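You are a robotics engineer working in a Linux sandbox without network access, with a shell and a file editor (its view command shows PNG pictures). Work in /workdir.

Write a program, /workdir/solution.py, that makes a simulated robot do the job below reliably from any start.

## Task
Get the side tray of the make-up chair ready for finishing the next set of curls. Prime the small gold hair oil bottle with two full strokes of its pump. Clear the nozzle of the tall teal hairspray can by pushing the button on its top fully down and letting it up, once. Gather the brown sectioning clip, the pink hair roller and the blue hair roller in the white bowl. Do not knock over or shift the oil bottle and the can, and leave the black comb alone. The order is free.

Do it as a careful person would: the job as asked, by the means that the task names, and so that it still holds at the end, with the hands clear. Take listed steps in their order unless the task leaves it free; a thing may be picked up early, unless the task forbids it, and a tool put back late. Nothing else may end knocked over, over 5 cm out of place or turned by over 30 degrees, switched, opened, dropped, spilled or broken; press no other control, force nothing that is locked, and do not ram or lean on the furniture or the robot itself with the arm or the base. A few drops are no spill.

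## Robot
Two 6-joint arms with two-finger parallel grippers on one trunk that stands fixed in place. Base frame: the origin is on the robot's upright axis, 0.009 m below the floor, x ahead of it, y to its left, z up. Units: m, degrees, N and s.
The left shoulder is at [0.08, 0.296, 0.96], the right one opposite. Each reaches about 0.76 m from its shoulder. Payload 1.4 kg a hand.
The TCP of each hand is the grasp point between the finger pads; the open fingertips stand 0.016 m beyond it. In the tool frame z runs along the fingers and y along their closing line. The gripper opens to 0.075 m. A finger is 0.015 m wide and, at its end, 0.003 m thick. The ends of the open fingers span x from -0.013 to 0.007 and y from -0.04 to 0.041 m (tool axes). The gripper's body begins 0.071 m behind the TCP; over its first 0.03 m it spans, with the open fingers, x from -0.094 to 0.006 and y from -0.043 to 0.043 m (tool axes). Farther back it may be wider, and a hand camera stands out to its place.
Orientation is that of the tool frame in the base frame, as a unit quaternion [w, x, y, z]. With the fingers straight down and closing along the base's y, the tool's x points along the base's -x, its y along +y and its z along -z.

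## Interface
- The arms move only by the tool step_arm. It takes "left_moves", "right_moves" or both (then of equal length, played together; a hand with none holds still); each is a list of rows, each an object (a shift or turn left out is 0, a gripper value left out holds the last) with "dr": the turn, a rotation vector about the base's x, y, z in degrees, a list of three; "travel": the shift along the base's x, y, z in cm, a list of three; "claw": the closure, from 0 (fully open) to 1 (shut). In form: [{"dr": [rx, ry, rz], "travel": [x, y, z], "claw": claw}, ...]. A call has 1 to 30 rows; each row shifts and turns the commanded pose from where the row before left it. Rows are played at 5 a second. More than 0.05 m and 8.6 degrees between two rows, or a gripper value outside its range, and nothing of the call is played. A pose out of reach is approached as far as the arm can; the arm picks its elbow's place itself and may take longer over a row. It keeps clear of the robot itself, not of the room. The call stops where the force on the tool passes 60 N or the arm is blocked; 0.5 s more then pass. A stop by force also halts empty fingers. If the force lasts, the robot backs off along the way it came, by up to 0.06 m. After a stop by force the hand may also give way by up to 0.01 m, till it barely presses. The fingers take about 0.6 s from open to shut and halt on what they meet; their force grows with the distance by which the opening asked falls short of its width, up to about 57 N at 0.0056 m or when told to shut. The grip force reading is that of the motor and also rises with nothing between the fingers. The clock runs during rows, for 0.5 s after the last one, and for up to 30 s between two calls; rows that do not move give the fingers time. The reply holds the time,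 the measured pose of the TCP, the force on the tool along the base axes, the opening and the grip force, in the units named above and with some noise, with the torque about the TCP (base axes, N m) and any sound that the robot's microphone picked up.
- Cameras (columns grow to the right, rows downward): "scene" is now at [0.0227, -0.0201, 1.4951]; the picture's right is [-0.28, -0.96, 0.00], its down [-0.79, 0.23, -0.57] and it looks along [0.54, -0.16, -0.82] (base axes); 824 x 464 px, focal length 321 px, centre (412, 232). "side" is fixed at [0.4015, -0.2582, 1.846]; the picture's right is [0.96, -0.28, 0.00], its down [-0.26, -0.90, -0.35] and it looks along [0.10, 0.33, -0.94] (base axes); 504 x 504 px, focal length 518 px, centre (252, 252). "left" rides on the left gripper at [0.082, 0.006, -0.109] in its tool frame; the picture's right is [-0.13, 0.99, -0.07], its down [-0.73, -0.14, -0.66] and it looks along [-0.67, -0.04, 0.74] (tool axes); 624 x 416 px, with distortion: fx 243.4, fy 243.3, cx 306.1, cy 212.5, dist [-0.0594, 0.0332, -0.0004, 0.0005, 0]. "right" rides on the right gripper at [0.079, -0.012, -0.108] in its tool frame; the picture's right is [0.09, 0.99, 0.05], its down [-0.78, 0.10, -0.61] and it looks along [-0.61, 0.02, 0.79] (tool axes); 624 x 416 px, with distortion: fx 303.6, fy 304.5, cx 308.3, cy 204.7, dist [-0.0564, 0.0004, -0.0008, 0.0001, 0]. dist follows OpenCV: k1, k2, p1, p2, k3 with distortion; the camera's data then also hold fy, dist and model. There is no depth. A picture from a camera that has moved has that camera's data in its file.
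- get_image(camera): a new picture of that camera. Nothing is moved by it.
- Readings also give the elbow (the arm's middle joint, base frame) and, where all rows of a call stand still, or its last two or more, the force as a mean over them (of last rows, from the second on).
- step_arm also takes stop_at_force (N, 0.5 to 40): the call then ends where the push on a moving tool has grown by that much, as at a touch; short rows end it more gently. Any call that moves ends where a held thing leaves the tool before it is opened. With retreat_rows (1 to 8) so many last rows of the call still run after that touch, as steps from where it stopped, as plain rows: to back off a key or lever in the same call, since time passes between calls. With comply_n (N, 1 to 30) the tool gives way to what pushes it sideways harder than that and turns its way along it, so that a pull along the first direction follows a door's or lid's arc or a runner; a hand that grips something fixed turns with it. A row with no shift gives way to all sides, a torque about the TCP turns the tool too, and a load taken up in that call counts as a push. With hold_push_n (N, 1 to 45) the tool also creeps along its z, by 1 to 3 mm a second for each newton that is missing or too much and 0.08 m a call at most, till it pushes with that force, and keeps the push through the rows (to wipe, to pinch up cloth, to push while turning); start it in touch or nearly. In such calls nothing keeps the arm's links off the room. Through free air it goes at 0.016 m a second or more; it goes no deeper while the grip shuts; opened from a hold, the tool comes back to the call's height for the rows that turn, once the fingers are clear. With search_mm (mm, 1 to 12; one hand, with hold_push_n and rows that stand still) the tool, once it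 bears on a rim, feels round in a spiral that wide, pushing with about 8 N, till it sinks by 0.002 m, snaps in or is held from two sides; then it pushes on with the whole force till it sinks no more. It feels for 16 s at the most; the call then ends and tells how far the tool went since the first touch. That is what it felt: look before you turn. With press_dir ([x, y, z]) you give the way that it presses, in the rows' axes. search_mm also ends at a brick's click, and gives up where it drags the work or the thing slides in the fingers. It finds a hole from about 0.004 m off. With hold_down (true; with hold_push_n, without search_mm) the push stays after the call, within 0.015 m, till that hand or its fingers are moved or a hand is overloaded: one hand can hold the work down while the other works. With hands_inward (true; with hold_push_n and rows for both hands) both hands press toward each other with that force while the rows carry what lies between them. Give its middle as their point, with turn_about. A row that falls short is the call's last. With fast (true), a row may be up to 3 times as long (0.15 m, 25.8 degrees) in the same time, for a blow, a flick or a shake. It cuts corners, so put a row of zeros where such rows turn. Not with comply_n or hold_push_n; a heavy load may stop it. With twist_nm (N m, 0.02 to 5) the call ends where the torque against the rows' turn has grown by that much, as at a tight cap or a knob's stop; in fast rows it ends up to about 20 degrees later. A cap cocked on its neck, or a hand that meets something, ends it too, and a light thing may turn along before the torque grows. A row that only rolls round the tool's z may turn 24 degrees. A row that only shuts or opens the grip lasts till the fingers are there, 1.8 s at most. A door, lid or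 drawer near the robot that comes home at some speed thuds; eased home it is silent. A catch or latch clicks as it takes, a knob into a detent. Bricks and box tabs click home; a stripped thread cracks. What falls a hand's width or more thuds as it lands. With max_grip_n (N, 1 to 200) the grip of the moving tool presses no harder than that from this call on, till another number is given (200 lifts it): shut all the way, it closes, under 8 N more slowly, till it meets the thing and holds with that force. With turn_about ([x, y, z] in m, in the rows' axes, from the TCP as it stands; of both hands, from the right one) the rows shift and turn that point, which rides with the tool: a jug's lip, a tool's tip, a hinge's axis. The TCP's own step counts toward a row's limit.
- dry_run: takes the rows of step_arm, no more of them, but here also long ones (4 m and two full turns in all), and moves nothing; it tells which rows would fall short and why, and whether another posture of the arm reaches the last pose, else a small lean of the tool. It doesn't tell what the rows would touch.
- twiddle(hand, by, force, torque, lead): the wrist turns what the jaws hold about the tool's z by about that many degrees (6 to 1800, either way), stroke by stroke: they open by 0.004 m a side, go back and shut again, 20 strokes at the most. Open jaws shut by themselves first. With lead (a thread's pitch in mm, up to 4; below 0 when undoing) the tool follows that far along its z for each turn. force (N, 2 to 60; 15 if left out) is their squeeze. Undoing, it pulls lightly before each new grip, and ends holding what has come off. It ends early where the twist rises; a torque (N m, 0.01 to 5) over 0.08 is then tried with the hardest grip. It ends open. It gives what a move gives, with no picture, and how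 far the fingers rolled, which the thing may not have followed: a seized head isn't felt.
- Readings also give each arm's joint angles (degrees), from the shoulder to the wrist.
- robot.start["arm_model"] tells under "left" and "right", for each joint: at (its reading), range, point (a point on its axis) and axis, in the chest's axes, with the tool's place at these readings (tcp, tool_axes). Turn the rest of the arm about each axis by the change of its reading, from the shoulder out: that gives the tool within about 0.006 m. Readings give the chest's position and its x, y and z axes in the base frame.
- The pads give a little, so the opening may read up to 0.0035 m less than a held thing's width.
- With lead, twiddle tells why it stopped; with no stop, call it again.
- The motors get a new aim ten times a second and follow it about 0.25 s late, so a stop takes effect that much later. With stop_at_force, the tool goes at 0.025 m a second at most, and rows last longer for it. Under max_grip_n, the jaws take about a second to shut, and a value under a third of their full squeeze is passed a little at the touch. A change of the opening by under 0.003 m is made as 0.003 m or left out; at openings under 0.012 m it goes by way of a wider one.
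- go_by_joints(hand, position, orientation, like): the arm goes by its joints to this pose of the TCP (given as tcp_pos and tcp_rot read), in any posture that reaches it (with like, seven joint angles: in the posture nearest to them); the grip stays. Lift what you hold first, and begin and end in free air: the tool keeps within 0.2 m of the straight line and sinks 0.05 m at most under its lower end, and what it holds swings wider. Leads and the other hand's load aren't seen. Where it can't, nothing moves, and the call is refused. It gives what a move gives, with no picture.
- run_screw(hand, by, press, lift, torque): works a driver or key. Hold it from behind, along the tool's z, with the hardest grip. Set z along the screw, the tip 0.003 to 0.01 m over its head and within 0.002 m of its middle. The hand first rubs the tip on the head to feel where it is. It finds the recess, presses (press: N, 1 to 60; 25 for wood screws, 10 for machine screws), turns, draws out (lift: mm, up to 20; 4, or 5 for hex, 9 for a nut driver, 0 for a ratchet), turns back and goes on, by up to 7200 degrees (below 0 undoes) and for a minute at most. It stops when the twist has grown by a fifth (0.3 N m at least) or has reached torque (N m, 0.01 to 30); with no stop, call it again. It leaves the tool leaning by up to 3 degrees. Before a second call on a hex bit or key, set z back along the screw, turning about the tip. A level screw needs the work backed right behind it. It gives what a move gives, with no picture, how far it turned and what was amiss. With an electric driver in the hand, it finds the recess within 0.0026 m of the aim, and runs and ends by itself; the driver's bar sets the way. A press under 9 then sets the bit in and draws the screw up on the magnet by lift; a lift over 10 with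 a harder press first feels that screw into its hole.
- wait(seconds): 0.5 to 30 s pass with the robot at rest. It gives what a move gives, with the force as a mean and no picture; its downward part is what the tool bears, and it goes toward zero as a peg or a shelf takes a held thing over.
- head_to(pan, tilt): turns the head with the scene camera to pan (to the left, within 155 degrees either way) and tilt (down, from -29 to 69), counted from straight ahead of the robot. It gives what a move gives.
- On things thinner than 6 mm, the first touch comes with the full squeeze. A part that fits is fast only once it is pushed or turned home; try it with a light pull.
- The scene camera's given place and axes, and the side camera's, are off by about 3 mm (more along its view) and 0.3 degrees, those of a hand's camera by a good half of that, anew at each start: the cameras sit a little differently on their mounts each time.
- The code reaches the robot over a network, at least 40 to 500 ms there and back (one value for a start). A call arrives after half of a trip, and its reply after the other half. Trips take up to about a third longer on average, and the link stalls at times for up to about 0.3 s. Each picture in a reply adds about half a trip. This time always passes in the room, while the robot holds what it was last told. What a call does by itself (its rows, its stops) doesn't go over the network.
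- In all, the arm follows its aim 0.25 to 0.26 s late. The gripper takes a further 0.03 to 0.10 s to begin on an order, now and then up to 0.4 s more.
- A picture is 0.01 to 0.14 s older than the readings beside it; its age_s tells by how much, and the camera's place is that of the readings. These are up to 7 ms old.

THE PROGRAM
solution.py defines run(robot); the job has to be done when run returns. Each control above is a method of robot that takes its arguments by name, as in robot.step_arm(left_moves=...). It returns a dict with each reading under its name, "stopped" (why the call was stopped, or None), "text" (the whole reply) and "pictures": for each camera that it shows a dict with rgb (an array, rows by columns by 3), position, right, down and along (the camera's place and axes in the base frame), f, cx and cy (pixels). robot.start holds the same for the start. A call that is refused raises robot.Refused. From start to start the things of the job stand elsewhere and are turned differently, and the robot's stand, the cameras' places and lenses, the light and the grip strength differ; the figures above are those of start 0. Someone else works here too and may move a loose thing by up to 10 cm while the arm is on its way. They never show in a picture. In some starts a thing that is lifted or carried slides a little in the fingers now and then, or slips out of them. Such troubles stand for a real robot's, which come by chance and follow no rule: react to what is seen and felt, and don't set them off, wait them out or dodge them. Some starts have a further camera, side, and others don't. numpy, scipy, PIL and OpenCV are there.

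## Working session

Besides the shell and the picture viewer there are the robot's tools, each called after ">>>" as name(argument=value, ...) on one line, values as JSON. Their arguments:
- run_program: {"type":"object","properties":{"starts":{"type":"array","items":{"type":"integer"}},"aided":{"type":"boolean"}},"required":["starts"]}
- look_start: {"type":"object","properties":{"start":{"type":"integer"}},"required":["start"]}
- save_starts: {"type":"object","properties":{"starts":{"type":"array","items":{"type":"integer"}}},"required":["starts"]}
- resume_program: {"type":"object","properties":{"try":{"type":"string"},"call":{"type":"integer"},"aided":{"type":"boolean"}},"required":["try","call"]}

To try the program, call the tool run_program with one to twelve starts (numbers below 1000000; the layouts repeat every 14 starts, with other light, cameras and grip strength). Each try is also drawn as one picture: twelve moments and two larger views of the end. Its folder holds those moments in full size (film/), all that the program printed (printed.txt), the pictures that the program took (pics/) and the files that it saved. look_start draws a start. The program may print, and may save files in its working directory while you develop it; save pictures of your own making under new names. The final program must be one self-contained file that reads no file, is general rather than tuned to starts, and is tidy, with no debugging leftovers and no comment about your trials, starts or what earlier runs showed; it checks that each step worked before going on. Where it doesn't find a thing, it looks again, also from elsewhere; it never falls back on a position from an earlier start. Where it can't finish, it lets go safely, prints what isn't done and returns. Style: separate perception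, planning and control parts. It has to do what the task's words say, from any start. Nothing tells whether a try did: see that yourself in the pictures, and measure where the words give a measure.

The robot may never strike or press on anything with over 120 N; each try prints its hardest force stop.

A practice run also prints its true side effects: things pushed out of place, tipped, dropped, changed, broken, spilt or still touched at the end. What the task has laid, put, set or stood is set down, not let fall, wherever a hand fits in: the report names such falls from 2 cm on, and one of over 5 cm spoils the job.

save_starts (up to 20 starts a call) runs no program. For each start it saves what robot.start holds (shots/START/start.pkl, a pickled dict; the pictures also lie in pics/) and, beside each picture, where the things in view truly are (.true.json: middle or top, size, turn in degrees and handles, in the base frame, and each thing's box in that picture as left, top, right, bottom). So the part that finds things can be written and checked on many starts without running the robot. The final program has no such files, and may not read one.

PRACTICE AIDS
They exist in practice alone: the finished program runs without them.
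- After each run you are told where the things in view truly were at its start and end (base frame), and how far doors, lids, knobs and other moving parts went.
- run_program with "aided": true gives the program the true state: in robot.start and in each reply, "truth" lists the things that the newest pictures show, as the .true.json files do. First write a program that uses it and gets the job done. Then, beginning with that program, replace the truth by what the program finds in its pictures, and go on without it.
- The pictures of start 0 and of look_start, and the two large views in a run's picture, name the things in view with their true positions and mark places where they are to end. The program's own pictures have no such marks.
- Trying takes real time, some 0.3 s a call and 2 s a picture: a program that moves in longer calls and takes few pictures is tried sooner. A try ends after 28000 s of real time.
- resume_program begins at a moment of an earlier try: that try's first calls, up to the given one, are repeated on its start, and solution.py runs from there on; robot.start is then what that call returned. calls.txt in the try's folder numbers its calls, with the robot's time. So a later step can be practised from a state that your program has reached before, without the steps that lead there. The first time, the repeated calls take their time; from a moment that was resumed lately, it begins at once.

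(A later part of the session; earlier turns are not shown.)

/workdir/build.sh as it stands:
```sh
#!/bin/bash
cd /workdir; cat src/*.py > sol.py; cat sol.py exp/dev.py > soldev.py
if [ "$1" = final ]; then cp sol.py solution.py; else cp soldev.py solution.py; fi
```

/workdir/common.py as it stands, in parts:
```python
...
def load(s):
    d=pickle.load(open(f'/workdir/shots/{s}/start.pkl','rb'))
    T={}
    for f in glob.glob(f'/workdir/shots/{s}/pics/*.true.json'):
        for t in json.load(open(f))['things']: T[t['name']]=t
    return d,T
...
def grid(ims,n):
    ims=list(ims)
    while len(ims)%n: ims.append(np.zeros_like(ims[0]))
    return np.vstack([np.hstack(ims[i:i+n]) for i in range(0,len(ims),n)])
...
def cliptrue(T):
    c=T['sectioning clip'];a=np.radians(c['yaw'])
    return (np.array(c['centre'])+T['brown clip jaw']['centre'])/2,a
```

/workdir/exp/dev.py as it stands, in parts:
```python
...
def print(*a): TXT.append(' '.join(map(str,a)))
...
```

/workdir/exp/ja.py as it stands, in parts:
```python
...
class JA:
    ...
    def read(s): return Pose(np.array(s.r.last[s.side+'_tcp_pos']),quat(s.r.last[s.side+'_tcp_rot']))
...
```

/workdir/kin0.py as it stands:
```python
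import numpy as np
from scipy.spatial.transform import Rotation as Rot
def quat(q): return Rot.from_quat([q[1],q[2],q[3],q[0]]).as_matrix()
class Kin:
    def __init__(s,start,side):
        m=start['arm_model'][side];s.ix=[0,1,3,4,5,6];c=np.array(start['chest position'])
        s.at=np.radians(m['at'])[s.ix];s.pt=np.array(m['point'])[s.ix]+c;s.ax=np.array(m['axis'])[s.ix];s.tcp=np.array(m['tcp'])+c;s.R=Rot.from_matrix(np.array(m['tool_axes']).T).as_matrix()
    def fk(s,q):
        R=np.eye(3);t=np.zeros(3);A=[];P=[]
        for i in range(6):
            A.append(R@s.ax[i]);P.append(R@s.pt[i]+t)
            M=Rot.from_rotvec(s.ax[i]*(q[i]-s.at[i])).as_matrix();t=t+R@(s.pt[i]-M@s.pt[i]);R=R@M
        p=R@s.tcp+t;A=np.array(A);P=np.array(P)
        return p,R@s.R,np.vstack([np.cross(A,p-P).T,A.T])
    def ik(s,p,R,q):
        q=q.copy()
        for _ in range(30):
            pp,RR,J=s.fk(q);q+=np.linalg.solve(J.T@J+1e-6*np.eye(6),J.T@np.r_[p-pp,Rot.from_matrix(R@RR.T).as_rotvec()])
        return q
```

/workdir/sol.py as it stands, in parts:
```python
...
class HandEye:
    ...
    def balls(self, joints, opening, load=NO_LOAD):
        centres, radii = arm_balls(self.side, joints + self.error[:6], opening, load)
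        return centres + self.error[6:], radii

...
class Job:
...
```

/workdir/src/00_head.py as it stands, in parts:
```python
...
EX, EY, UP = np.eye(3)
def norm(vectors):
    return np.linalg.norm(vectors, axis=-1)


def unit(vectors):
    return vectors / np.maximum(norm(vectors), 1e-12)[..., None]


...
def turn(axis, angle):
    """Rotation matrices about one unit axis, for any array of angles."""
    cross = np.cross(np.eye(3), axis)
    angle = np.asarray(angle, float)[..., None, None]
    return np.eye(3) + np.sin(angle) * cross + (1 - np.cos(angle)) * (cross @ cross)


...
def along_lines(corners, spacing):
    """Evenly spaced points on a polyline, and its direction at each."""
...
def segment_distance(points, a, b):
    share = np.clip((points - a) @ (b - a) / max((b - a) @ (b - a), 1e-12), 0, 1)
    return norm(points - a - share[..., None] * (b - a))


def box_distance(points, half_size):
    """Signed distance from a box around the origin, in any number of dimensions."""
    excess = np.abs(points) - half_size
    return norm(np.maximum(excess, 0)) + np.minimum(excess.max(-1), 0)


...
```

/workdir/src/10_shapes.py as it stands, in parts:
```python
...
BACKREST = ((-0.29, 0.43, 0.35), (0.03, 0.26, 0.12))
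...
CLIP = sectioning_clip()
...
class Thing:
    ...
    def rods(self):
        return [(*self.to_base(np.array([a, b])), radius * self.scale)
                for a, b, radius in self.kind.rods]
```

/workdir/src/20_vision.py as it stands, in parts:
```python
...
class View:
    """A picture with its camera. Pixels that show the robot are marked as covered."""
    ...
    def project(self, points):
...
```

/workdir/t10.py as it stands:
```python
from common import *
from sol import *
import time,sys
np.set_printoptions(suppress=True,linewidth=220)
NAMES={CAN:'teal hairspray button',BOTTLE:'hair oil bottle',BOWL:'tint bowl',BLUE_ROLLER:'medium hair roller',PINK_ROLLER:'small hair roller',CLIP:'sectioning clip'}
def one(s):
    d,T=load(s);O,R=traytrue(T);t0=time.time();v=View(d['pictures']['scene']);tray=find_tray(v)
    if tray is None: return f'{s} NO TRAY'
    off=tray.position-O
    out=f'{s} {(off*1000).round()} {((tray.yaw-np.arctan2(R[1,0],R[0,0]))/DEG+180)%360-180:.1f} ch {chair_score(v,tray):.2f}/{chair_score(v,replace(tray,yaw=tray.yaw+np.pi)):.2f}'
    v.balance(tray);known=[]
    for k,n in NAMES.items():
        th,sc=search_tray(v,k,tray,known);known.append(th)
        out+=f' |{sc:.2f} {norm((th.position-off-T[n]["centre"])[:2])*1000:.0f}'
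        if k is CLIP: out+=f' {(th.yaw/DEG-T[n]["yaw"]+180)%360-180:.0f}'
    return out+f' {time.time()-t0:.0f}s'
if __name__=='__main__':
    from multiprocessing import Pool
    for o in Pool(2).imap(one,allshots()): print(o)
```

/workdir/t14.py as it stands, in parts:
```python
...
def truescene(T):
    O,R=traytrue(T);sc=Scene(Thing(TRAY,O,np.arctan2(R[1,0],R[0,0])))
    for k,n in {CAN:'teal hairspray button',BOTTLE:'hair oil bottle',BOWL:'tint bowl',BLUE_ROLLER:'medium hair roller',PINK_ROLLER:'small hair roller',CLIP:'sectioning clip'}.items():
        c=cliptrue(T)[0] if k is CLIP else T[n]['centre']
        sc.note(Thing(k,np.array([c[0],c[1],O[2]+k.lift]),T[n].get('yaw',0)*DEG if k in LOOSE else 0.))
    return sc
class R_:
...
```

View /workdir/start0/pics/000_scene.png

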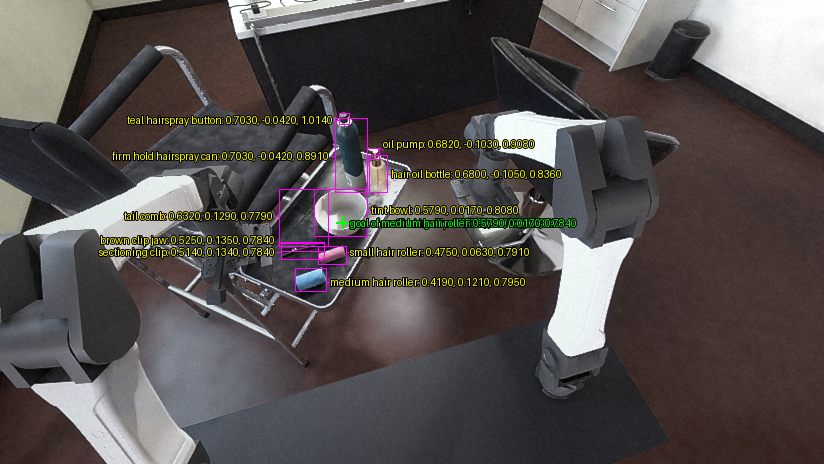

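```bash
cd /workdir && export OMP_NUM_THREADS=1 && python - <<'E'
s=open('t10.py').read()
s=s.replace("""norm((th.position-off-T[n]["centre"])[:2])""","""norm((th.position-off-(cliptrue(T)[0] if k is CLIP else T[n]["centre"]))[:2])""")
open('t10.py','w').write(s)
E
./build.sh; time python t10.py; python t14.py
```

```text
0 [ 3. -5.  4.] -0.2 ch 0.61/0.37 |0.88 3 |0.77 3 |0.92 3 |0.94 3 |0.90 1 |0.83 3 -0 11s
1 [ 1. -1.  8.] 0.2 ch 0.79/0.32 |0.90 3 |0.75 1 |0.69 4 |0.77 4 |0.84 3 |0.68 370 -156 11s
2 [ 6.  5. -4.] 0.1 ch 0.75/0.30 |0.86 4 |0.78 2 |0.92 2 |0.91 2 |0.88 1 |0.85 3 1 11s
3 [2. 3. 1.] 0.2 ch 0.92/0.56 |0.78 3 |0.81 1 |0.98 2 |0.87 3 |0.90 2 |0.58 342 111 11s
4 [-0. -3. -0.] 0.1 ch 0.84/0.29 |0.88 1 |0.78 2 |0.75 4 |0.79 4 |0.83 2 |0.67 384 -153 10s
5 [6. 0. 6.] 0.5 ch 0.62/0.37 |0.89 5 |0.68 5 |0.96 4 |0.92 4 |0.90 3 |0.77 7 -1 10s
6 [-4.  4.  9.] -0.2 ch 0.79/0.22 |0.90 3 |0.75 3 |0.70 8 |0.76 3 |0.79 3 |0.66 107 -156 10s
7 [ 2. -4.  0.] -0.0 ch 0.48/0.38 |0.88 4 |0.72 3 |0.97 3 |0.87 3 |0.89 2 |0.88 4 1 10s
8 [-3. -1.  9.] -0.1 ch 0.83/0.30 |0.90 5 |0.72 4 |0.83 3 |0.87 3 |0.85 3 |0.69 335 -180 10s
9 [-1. -3.  9.] -0.3 ch 0.90/0.42 |0.79 4 |0.84 4 |0.99 3 |0.94 3 |0.90 3 |0.64 4 -1 10s
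10 [ 4. -1.  2.] 0.1 ch 0.81/0.40 |0.87 4 |0.84 2 |0.82 3 |0.88 3 |0.90 4 |0.71 5 -0 10s
11 [-1.  2. -3.] -0.1 ch 0.84/0.35 |0.89 4 |0.75 4 |0.92 3 |0.92 3 |0.89 3 |0.85 6 -0 10s
12 [-0. -1.  6.] 0.1 ch 0.74/0.34 |0.85 2 |0.85 3 |0.99 2 |0.93 4 |0.90 3 |0.83 6 1 10s
13 [ 1. -0. -2.] 0.5 ch 0.81/0.38 |0.90 3 |0.68 2 |0.92 3 |0.85 3 |0.93 4 |0.87 6 0 10s
14 [ 3. -1. -3.] -0.0 ch 0.66/0.37 |0.86 3 |0.79 3 |0.94 3 |0.92 3 |0.85 3 |0.77 3 0 10s
15 [-0.  3.  8.] 0.1 ch 0.83/0.53 |0.89 6 |0.77 5 |0.77 6 |0.76 5 |0.83 4 |0.70 364 9 10s
16 [2. 2. 4.] 0.3 ch 0.64/0.24 |0.89 3 |0.77 3 |0.94 3 |0.93 3 |0.87 2 |0.83 4 1 10s
17 [2. 2. 6.] -0.4 ch 0.88/0.47 |0.76 4 |0.84 3 |0.99 2 |0.93 2 |0.91 2 |0.77 3 -1 10s
18 [5. 3. 9.] -0.2 ch 0.82/0.40 |0.90 6 |0.77 5 |0.72 6 |0.84 3 |0.82 3 |0.72 382 12 10s
19 [ 1.  1. -4.] 0.1 ch 0.56/0.38 |0.88 3 |0.72 3 |0.95 2 |0.92 3 |0.94 3 |0.70 6 -1 10s
20 [ 0. -2.  8.] -0.1 ch 0.80/0.36 |0.91 3 |0.75 2 |0.65 4 |0.82 3 |0.80 3 |0.56 360 -108 10s
21 [4. 1. 8.] 0.2 ch 0.58/0.43 |0.84 3 |0.61 3 |0.95 3 |0.91 3 |0.87 2 |0.86 6 1 10s
22 [-6. -4.  0.] -0.1 ch 0.81/0.31 |0.90 1 |0.79 1 |0.77 2 |0.87 3 |0.87 2 |0.66 87 -51 10s
23 [ 5. -1.  5.] -0.2 ch 0.92/0.39 |0.82 4 |0.83 4 |0.98 2 |0.93 2 |0.92 3 |0.66 4 -1 10s
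24 [ 8. -1.  1.] -0.1 ch 0.87/0.38 |0.89 5 |0.69 5 |0.72 8 |0.77 4 |0.76 4 |0.61 377 -151 10s
25 [ 1. -1. -2.] 0.1 ch 0.75/0.33 |0.87 4 |0.75 3 |0.91 1 |0.89 3 |0.88 1 |0.84 8 -0 10s
26 [ 5.  5. -5.] 0.0 ch 0.78/0.39 |0.86 2 |0.84 2 |0.99 2 |0.94 4 |0.91 3 |0.90 6 0 10s
27 [1. 3. 6.] 0.1 ch 0.85/0.43 |0.86 5 |0.68 4 |0.95 3 |0.93 3 |0.93 3 |0.88 5 0 10s
28 [-0.  0.  6.] -0.1 ch 0.69/0.33 |0.89 6 |0.79 4 |0.91 3 |0.91 3 |0.89 3 |0.76 4 -1 10s
29 [-2. -3. 10.] -0.1 ch 0.84/0.50 |0.89 5 |0.79 5 |0.75 5 |0.77 4 |0.78 2 |0.75 384 19 10s
30 [-4. -2.  7.] -0.0 ch 0.65/0.32 |0.87 2 |0.80 3 |0.94 3 |0.92 2 |0.93 1 |0.82 3 0 10s
31 [ 3. -3.  3.] -0.2 ch 0.91/0.52 |0.75 4 |0.77 2 |0.99 2 |0.89 3 |0.89 2 |0.60 3 -0 11s
32 [5. 5. 5.] -0.3 ch 0.81/0.40 |0.92 4 |0.73 4 |0.79 5 |0.91 3 |0.85 3 |0.70 373 12 10s
33 [8. 2. 3.] 0.3 ch 0.60/0.36 |0.86 4 |0.66 4 |0.98 3 |0.93 3 |0.91 2 |0.73 8 -2 10s
34 [-1. -1. 10.] -0.2 ch 0.78/0.22 |0.90 3 |0.78 3 |0.70 5 |0.87 3 |0.87 3 |0.60 104 31 11s
35 [-2.  1.  5.] 0.1 ch 0.57/0.52 |0.85 3 |0.75 4 |0.94 3 |0.93 3 |0.94 2 |0.85 5 1 10s
36 [4. 1. 7.] 0.3 ch 0.87/0.32 |0.88 4 |0.77 3 |0.83 4 |0.88 4 |0.84 4 |0.68 88 -50 11s
37 [-2. -8.  4.] -0.3 ch 0.86/0.39 |0.80 2 |0.83 3 |0.99 2 |0.94 2 |0.92 3 |0.79 4 -0 10s
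38 [ 0. -2.  7.] -0.1 ch 0.83/0.28 |0.91 4 |0.73 2 |0.81 4 |0.89 3 |0.84 2 |0.61 361 -156 10s
39 [4. 2. 2.] 0.2 ch 0.71/0.38 |0.87 6 |0.77 4 |0.94 3 |0.93 4 |0.92 3 |0.86 6 1 10s
100 [ 3. -7. -5.] -0.2 ch 0.64/0.35 |0.86 1 |0.78 2 |0.94 2 |0.91 2 |0.89 1 |0.78 3 0 10s
101 [1. 2. 4.] 0.0 ch 0.85/0.47 |0.78 3 |0.85 3 |0.99 2 |0.93 4 |0.90 4 |0.75 4 -0 10s
102 [4. 1. 3.] 0.1 ch 0.84/0.27 |0.90 3 |0.78 2 |0.75 4 |0.82 4 |0.80 3 |0.68 353 0 10s
103 [ 4. -2. -1.] 0.1 ch 0.57/0.41 |0.89 4 |0.74 4 |0.93 3 |0.89 3 |0.92 3 |0.71 5 2 10s
104 [5. 6. 6.] 0.1 ch 0.84/0.43 |0.90 5 |0.79 4 |0.79 5 |0.88 5 |0.87 5 |0.60 113 -152 10s
105 [ 2. -2.  3.] 0.2 ch 0.54/0.42 |0.86 4 |0.60 4 |0.93 4 |0.91 3 |0.90 3 |0.84 6 -0 10s
106 [4. 0. 4.] 0.2 ch 0.88/0.27 |0.86 2 |0.73 2 |0.69 3 |0.83 3 |0.81 3 |0.64 91 125 10s
5007 [8. 2. 2.] -0.2 ch 0.88/0.43 |0.78 4 |0.81 4 |0.99 2 |0.91 2 |0.92 3 |0.62 4 -0 11s
5008 [ 2.  3. 11.] 0.1 ch 0.82/0.30 |0.88 4 |0.74 3 |0.72 4 |0.81 4 |0.83 4 |0.60 384 -45 11s
5009 [0. 1. 6.] -0.1 ch 0.80/0.45 |0.88 4 |0.79 4 |0.88 3 |0.92 2 |0.90 2 |0.83 7 0 10s
5010 [1. 2. 4.] 0.1 ch 0.79/0.31 |0.88 1 |0.79 2 |0.98 2 |0.94 4 |0.94 3 |0.87 5 1 11s
5011 [ 1. -0.  3.] 0.3 ch 0.87/0.44 |0.89 4 |0.68 3 |0.96 4 |0.89 3 |0.89 3 |0.87 6 0 11s
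5012 [ 3. -1.  2.] 0.1 ch 0.64/0.30 |0.90 4 |0.79 3 |0.93 3 |0.91 3 |0.88 3 |0.76 3 -1 11s
5013 [2. 5. 2.] 0.2 ch 0.87/0.53 |0.86 2 |0.76 2 |0.78 3 |0.63 4 |0.85 4 |0.67 392 15 11s
900001 [ 4.  2. 10.] 0.3 ch 0.79/0.30 |0.87 4 |0.72 2 |0.91 3 |0.91 3 |0.90 3 |0.86 6 0 11s
900002 [-2.  1.  1.] -0.2 ch 0.74/0.34 |0.87 3 |0.85 4 |0.98 2 |0.92 3 |0.94 2 |0.83 4 1 11s
900003 [ 7. -1.  7.] -0.1 ch 0.91/0.35 |0.84 5 |0.48 5 |0.94 3 |0.91 2 |0.87 3 |0.87 5 -1 11s
900004 [4. 4. 8.] 0.7 ch 0.69/0.43 |0.89 3 |0.74 1 |0.90 2 |0.89 5 |0.87 2 |0.64 6 1 11s
900005 [-4.  3.  2.] -0.2 ch 0.83/0.59 |0.90 5 |0.81 3 |0.61 5 |0.73 4 |0.83 3 |0.50 370 12 11s
900006 [2. 3. 1.] 0.3 ch 0.72/0.29 |0.88 1 |0.82 1 |0.95 3 |0.92 3 |0.88 2 |0.88 4 1 11s
0 mount [array([-2.8, -0.1,  2.5]), array([-1.1,  0. ,  0.4])] | rest l c-0.8 t15 r0 g45/10 0+1s | rest r c-0.8 t15 r0 g45/45 0+0s | over l c0.5 t15 r-73 g45/33 0+1s | over r c0.8 t21 r-33 g45/45 0+0s | pump r c1.4 t50 r-0 g32/42 0+0s | tton r c0.0 t70 r0 g45/38 0+0s | blue r c2.6 t39 r-48 g15/45 1+0s | put r c1.7 t40 r-32 g6/30 0+0s @24,25 | pink r c3.0 t42 r-58 g15/45 0+0s | put r c2.0 t40 r8 g10/27 0+0s @24,21 | brow l c5.7 t30 r70 g17/21 1+1s | put l c4.2 t37 r3 g29/17 0+0s @16,47
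1 mount [array([-1.6,  2. ,  0.4]), array([-1. , -1. , -2.7])] | rest l c-0.9 t15 r0 g45/19 0+0s | rest r c-0.8 t15 r0 g45/45 0+0s | over l c0.7 t30 r-91 g45/37 0+1s | over r c0.5 t15 r-32 g45/45 0+0s | pump r c0.9 t38 r-0 g21/37 0+0s | tton r c0.2 t70 r0 g45/37 0+1s | blue r c2.6 t23 r-62 g17/45 1+0s | put r c2.1 t23 r-28 g5/31 0+0s @8,23 | pink r c2.8 t18 r-70 g13/45 0+0s | put r c2.3 t21 r-30 g6/33 0+0s @24,21 | brow r c4.1 t25 r73 g17/45 1+0s | put r c3.5 t23 r-30 g22/32 0+1s @16,40
2 mount [array([-0.1,  1.7,  0.1]), array([ 0.1, -0.1, -0.6])] | rest l c-0.8 t15 r0 g45/4 0+0s | rest r c-0.8 t15 r0 g45/45 0+0s | over l c0.5 t15 r-64 g45/45 0+0s | over r c0.9 t30 r-12 g45/45 0+0s | pump r c1.6 t57 r-0 g32/45 0+0s | tton r c0.4 t80 r0 g45/42 0+0s | blue l c2.8 t23 r68 g18/45 0+0s | put l c2.3 t39 r36 g7/39 0+1s @16,29 | pink l c3.5 t25 r62 g17/45 0+0s | put l c2.9 t37 r34 g9/28 0+0s @16,31 | brow l c5.2 t39 r35 g14/42 1+0s | put l c4.1 t38 r36 g34/30 0+0s @0,48
3 mount [array([-0.7,  0.1,  4.4]), array([-1. ,  0.8,  0.5])] | rest l c-0.8 t15 r0 g45/45 0+0s | rest r c-0.8 t15 r0 g45/45 0+0s | over l c0.6 t21 r-28 g45/45 0+0s | over r c0.9 t33 r33 g45/45 0+0s | pump r c0.6 t30 r-0 g17/32 0+0s | tton r c0.2 t70 r0 g45/26 0+0s | blue l c2.8 t23 r-66 g18/45 0+0s | put l c2.3 t39 r-44 g7/39 0+1s @16,29 | pink r c3.0 t42 r-18 g15/45 0+0s | put r c1.9 t40 r20 g10/39 0+1s @24,21 | brow l cinf t36 r-70 g-22/-17 0+0s | put l cinf t30 r-24 g16/-14 0+0s @16,53
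4 mount [array([-1.3,  0.3,  3.1]), array([-0. ,  1.4,  0.9])] | rest l c-0.8 t15 r0 g45/11 0+0s | rest r c-0.7 t15 r-0 g45/45 0+0s | over l c0.8 t30 r-93 g45/35 0+1s | over r c0.4 t0 r-25 g45/45 0+0s | pump r c0.5 t15 r3 g16/29 0+1s | tton r c0.3 t70 r-0 g45/29 0+1s | blue r c2.4 t12 r-42 g13/40 2+0s | put r c1.7 t8 r-75 g6/31 0+0s @16,24 | pink r c2.2 t12 r-62 g17/43 0+0s | put r c1.8 t8 r-81 g7/35 0+0s @16,20 | brow r c3.8 t10 r62 g14/45 1+0s | put r c3.5 t0 r-78 g18/32 0+1s @8,39
5 mount [array([-1. , -0.3,  3.5]), array([-0. ,  0.6, -1.3])] | rest l c-0.7 t15 r-0 g45/28 0+1s | rest r c-0.8 t15 r0 g45/45 0+0s | over l c0.5 t0 r-75 g45/34 0+1s | over r c0.6 t15 r1 g45/45 0+0s | pump r c0.6 t30 r0 g17/34 0+0s | tton r c0.2 t70 r0 g45/34 0+1s | blue r c2.3 t18 r-29 g16/33 2+0s | put r c1.7 t21 r-32 g6/30 0+0s @24,25 | pink l c2.5 t20 r40 g18/33 1+1s | put l c1.7 t0 r67 g10/34 0+0s @16,19 | brow l c3.7 t8 r8 g17/36 2+1s | put l c3.3 t8 r54 g8/31 0+0s @16,39
6 mount [array([ 1.3, -3. , -0.8]), array([ 0.4, -1.9, -1.1])] | rest l c-0.9 t15 r0 g45/26 0+0s | rest r c-0.7 t15 r-0 g45/45 0+0s | over l c0.6 t15 r87 g45/32 0+1s | over r c0.4 t0 r-19 g45/45 0+0s | pump r c0.5 t15 r3 g14/29 0+1s | tton r c0.3 t70 r-0 g45/29 0+1s | blue r c2.4 t12 r-37 g13/40 2+0s | put r c1.7 t8 r-68 g6/29 0+0s @16,24 | pink r c2.2 t12 r-55 g16/41 0+0s | put r c1.8 t8 r-74 g7/34 0+0s @16,20 | brow r c3.9 t18 r-41 g16/45 2+0s | put r c3.2 t15 r-76 g31/28 0+0s @8,39
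7 mount [array([-1.3,  1. ,  1.3]), array([0.7, 0.8, 0.5])] | rest l c-0.7 t15 r0 g44/-1000 0+1s | rest r c-0.8 t15 r0 g45/45 0+0s | over l c0.5 t0 r-79 g45/38 0+1s | over r c0.5 t15 r2 g45/45 0+0s | pump r c0.5 t15 r32 g15/30 0+1s | tton r c0.3 t70 r-0 g45/30 0+1s | blue r c2.6 t23 r-28 g18/41 2+0s | put r c2.0 t23 r-16 g5/30 0+0s @8,23 | pink r c2.6 t25 r-35 g17/44 0+0s | put r c1.9 t21 r-18 g10/31 0+0s @24,21 | brow l c4.0 t10 r58 g16/29 2+1s | put l c3.4 t0 r78 g8/30 0+0s @16,40
8 mount [array([-1.3, -0.4,  3.6]), array([ 3.5,  0.3, -4.9])] | rest l c-0.8 t15 r0 g45/29 0+0s | rest r c-0.7 t15 r-0 g45/45 0+0s | over l c0.7 t21 r110 g45/31 0+1s | over r c0.5 t15 r-7 g45/45 0+0s | pump r c0.7 t20 r33 g18/31 0+1s | tton r c0.3 t70 r0 g45/31 0+1s | blue r c2.4 t12 r-39 g14/41 1+0s | put r c1.7 t8 r-71 g6/31 0+0s @16,24 | pink r c2.3 t12 r-56 g16/42 0+0s | put r c1.8 t8 r-77 g7/34 0+0s @16,20 | brow r c3.9 t23 r52 g17/32 1+0s | put r c3.3 t23 r73 g24/30 0+0s @16,40
9 mount [array([ 1. , -0.1,  1. ]), array([-1.4, -0.9,  1.1])] | rest l c-0.8 t15 r0 g45/45 0+0s | rest r c-0.8 t15 r0 g45/45 0+0s | over l c0.6 t21 r-29 g45/45 0+0s | over r c0.6 t21 r35 g45/40 0+1s | pump r c0.5 t15 r62 g14/30 0+1s | tton r c0.3 t70 r-0 g45/30 0+1s | blue l c2.7 t23 r-66 g18/45 1+0s | put l c2.2 t23 r-20 g5/32 0+0s @8,24 | pink l c2.7 t30 r-75 g20/45 0+0s | put l c2.0 t26 r-24 g10/33 0+0s @24,21 | brow l c4.5 t25 r-74 g12/45 1+0s | put l c3.4 t23 r-22 g23/29 0+0s @16,40
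10 mount [array([ 0.9, -1.1,  2.6]), array([-0.9,  1.3, -0.5])] | rest l c-0.8 t15 r0 g45/9 0+0s | rest r c-0.8 t15 r0 g45/45 0+0s | over l c0.6 t15 r89 g45/36 0+1s | over r c0.5 t15 r-21 g45/45 0+0s | pump r c0.7 t30 r-14 g16/34 0+0s | tton r c0.2 t70 r0 g45/34 0+1s | blue r c2.4 t12 r-40 g13/40 1+0s | put r c1.7 t8 r-73 g6/31 0+0s @16,23 | pink r c2.3 t18 r-58 g14/45 0+0s | put r c1.8 t15 r-80 g7/36 0+0s @16,20 | brow r c3.9 t12 r85 g17/45 2+0s | put r c3.2 t8 r97 g11/21 0+0s @8,39
11 mount [array([-0.5,  1.6,  1.9]), array([-0.9, -1. , -0. ])] | rest l c-0.8 t15 r0 g45/-1 0+1s | rest r c-0.8 t15 r0 g45/45 0+0s | over l c0.5 t15 r-75 g45/33 0+1s | over r c0.6 t15 r-12 g45/45 0+0s | pump r c0.8 t35 r0 g22/36 0+0s | tton r c0.2 t70 r-0 g45/36 0+1s | blue r c2.5 t20 r-37 g12/43 1+0s | put r c1.5 t14 r-88 g9/29 0+0s @16,23 | pink l c3.3 t25 r51 g17/30 0+1s | put l c2.7 t39 r6 g12/35 0+1s @24,27 | brow l c4.9 t15 r-111 g17/31 1+1s | put l c4.5 t29 r-3 g27/21 0+1s @16,49
12 mount [array([ 0.9,  1.3, -0.2]), array([-1.5, -0.5,  2.4])] | rest l c-0.8 t15 r0 g45/41 0+0s | rest r c-0.8 t15 r0 g45/45 0+0s | over l c0.4 t0 r-55 g45/45 0+0s | over r c1.0 t33 r4 g45/45 0+0s | pump r c1.3 t50 r-0 g30/42 0+0s | tton r c0.2 t75 r-0 g45/40 0+0s | blue l c2.5 t12 r71 g20/45 1+0s | put l c2.1 t8 r99 g8/40 0+0s @0,23 | pink l c4.0 t10 r-98 g18/44 1+0s | put l c3.6 t0 r-66 g12/37 0+0s @24,43 | brow l c4.1 t10 r65 g16/45 1+0s | put l c3.8 t0 r-68 g13/30 0+0s @16,43
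13 mount [array([-0.3, -0.3,  0.7]), array([ 0.4,  1.2, -2.8])] | rest l c-0.8 t15 r0 g45/-16 0+0s | rest r c-0.8 t15 r0 g45/45 0+0s | over l c0.5 t15 r-75 g45/33 0+1s | over r c0.5 t15 r7 g45/45 0+0s | pump r c0.5 t15 r32 g16/30 0+1s | tton r c0.3 t70 r0 g45/30 0+1s | blue r c2.5 t15 r-22 g17/45 2+0s | put r c2.1 t15 r-23 g5/30 0+0s @8,23 | pink r c2.7 t12 r-29 g16/40 0+0s | put r c2.2 t16 r-23 g5/30 0+0s @24,21 | brow r c3.9 t12 r-55 g17/45 2+0s | put r c3.3 t8 r-25 g27/29 0+0s @16,40
real	5m11.522s
user	9m38.356s
sys	0m36.075s
```

```bash
cd /workdir && export OMP_NUM_THREADS=1 && cat > t15.py <<'E'
from t14 import *
ims=[]
for s in (7,13,11,2):
    d,T=load(s);job=Job(R_(d));job.scene=sc=truescene(T)
    arm=job.arms['left'];c,r=arm.eye.balls(arm.joints,.075)
    for i,(a,b,rad) in enumerate(sc.tray.rods()):
        g=segment_distance(c,a,b)-rad-r;j=g.argmin();print(s,i,round(g[j]*1000),j,c[j].round(3),r[j])
    local=(c-sc.tray.position)@turn(UP,sc.tray.yaw);g=box_distance(local-BACKREST[0],BACKREST[1])-r;print('back',g.min().round(3),g.argmin(),len(r))
    for cam in ('scene','left'):
        v=View(d['pictures'][cam]);im=v.rgb[:,:,::-1].astype(np.uint8).copy()
        for a,b,rad in sc.tray.rods():
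            pts,tan=along_lines([a,b],.01)
            for sd in (-rad,rad):
                e=pts+sd*unit(np.cross(tan,v.eye-pts))
                for p,dd in zip(v.project(e),(e-v.eye)@v.axes[:,2]):
                    if dd>0.01: cv2.circle(im,tuple(np.rint(p).astype(int).tolist()),1,(0,255,0),-1)
        ims.append(cv2.resize(im[:,:640] if cam=='scene' else im,(640,440)))
cv2.imwrite('v/a.png',grid(ims,2))
E
python t15.py
```

```text
7 0 31 46 [0.391 0.298 0.955] 0.009
7 1 31 10 [0.322 0.247 1.14 ] 0.05
7 2 14 34 [0.364 0.287 0.94 ] 0.004
7 3 8 43 [0.344 0.301 0.954] 0.009
7 4 275 11 [0.421 0.227 1.061] 0.046
7 5 345 11 [0.421 0.227 1.061] 0.046
7 6 97 26 [0.303 0.28  0.872] 0.004
back 0.059 44 101
13 0 119 76 [0.382 0.32  0.955] 0.009
13 1 36 14 [0.351 0.381 1.124] 0.046
13 2 39 76 [0.382 0.32  0.955] 0.009
13 3 14 76 [0.382 0.32  0.955] 0.009
13 4 484 76 [0.382 0.32  0.955] 0.009
13 5 549 76 [0.382 0.32  0.955] 0.009
13 6 138 56 [0.293 0.339 0.874] 0.004
back -0.016 11 101
11 0 130 76 [0.393 0.188 0.958] 0.009
11 1 -1 11 [0.421 0.229 1.064] 0.046
11 2 73 82 [0.389 0.271 0.973] 0.015
11 3 11 11 [0.421 0.229 1.064] 0.046
11 4 418 11 [0.421 0.229 1.064] 0.046
11 5 487 11 [0.421 0.229 1.064] 0.046
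11 6 179 46 [0.393 0.3   0.958] 0.009
back 0.042 11 101
2 0 93 83 [0.485 0.306 0.972] 0.015
2 1 15 11 [0.521 0.298 1.063] 0.046
2 2 28 46 [0.49  0.353 0.957] 0.009
2 3 4 46 [0.49  0.353 0.957] 0.009
2 4 361 11 [0.521 0.298 1.063] 0.046
2 5 431 11 [0.521 0.298 1.063] 0.046
2 6 143 26 [0.402 0.336 0.874] 0.004
back 0.046 11 101
```

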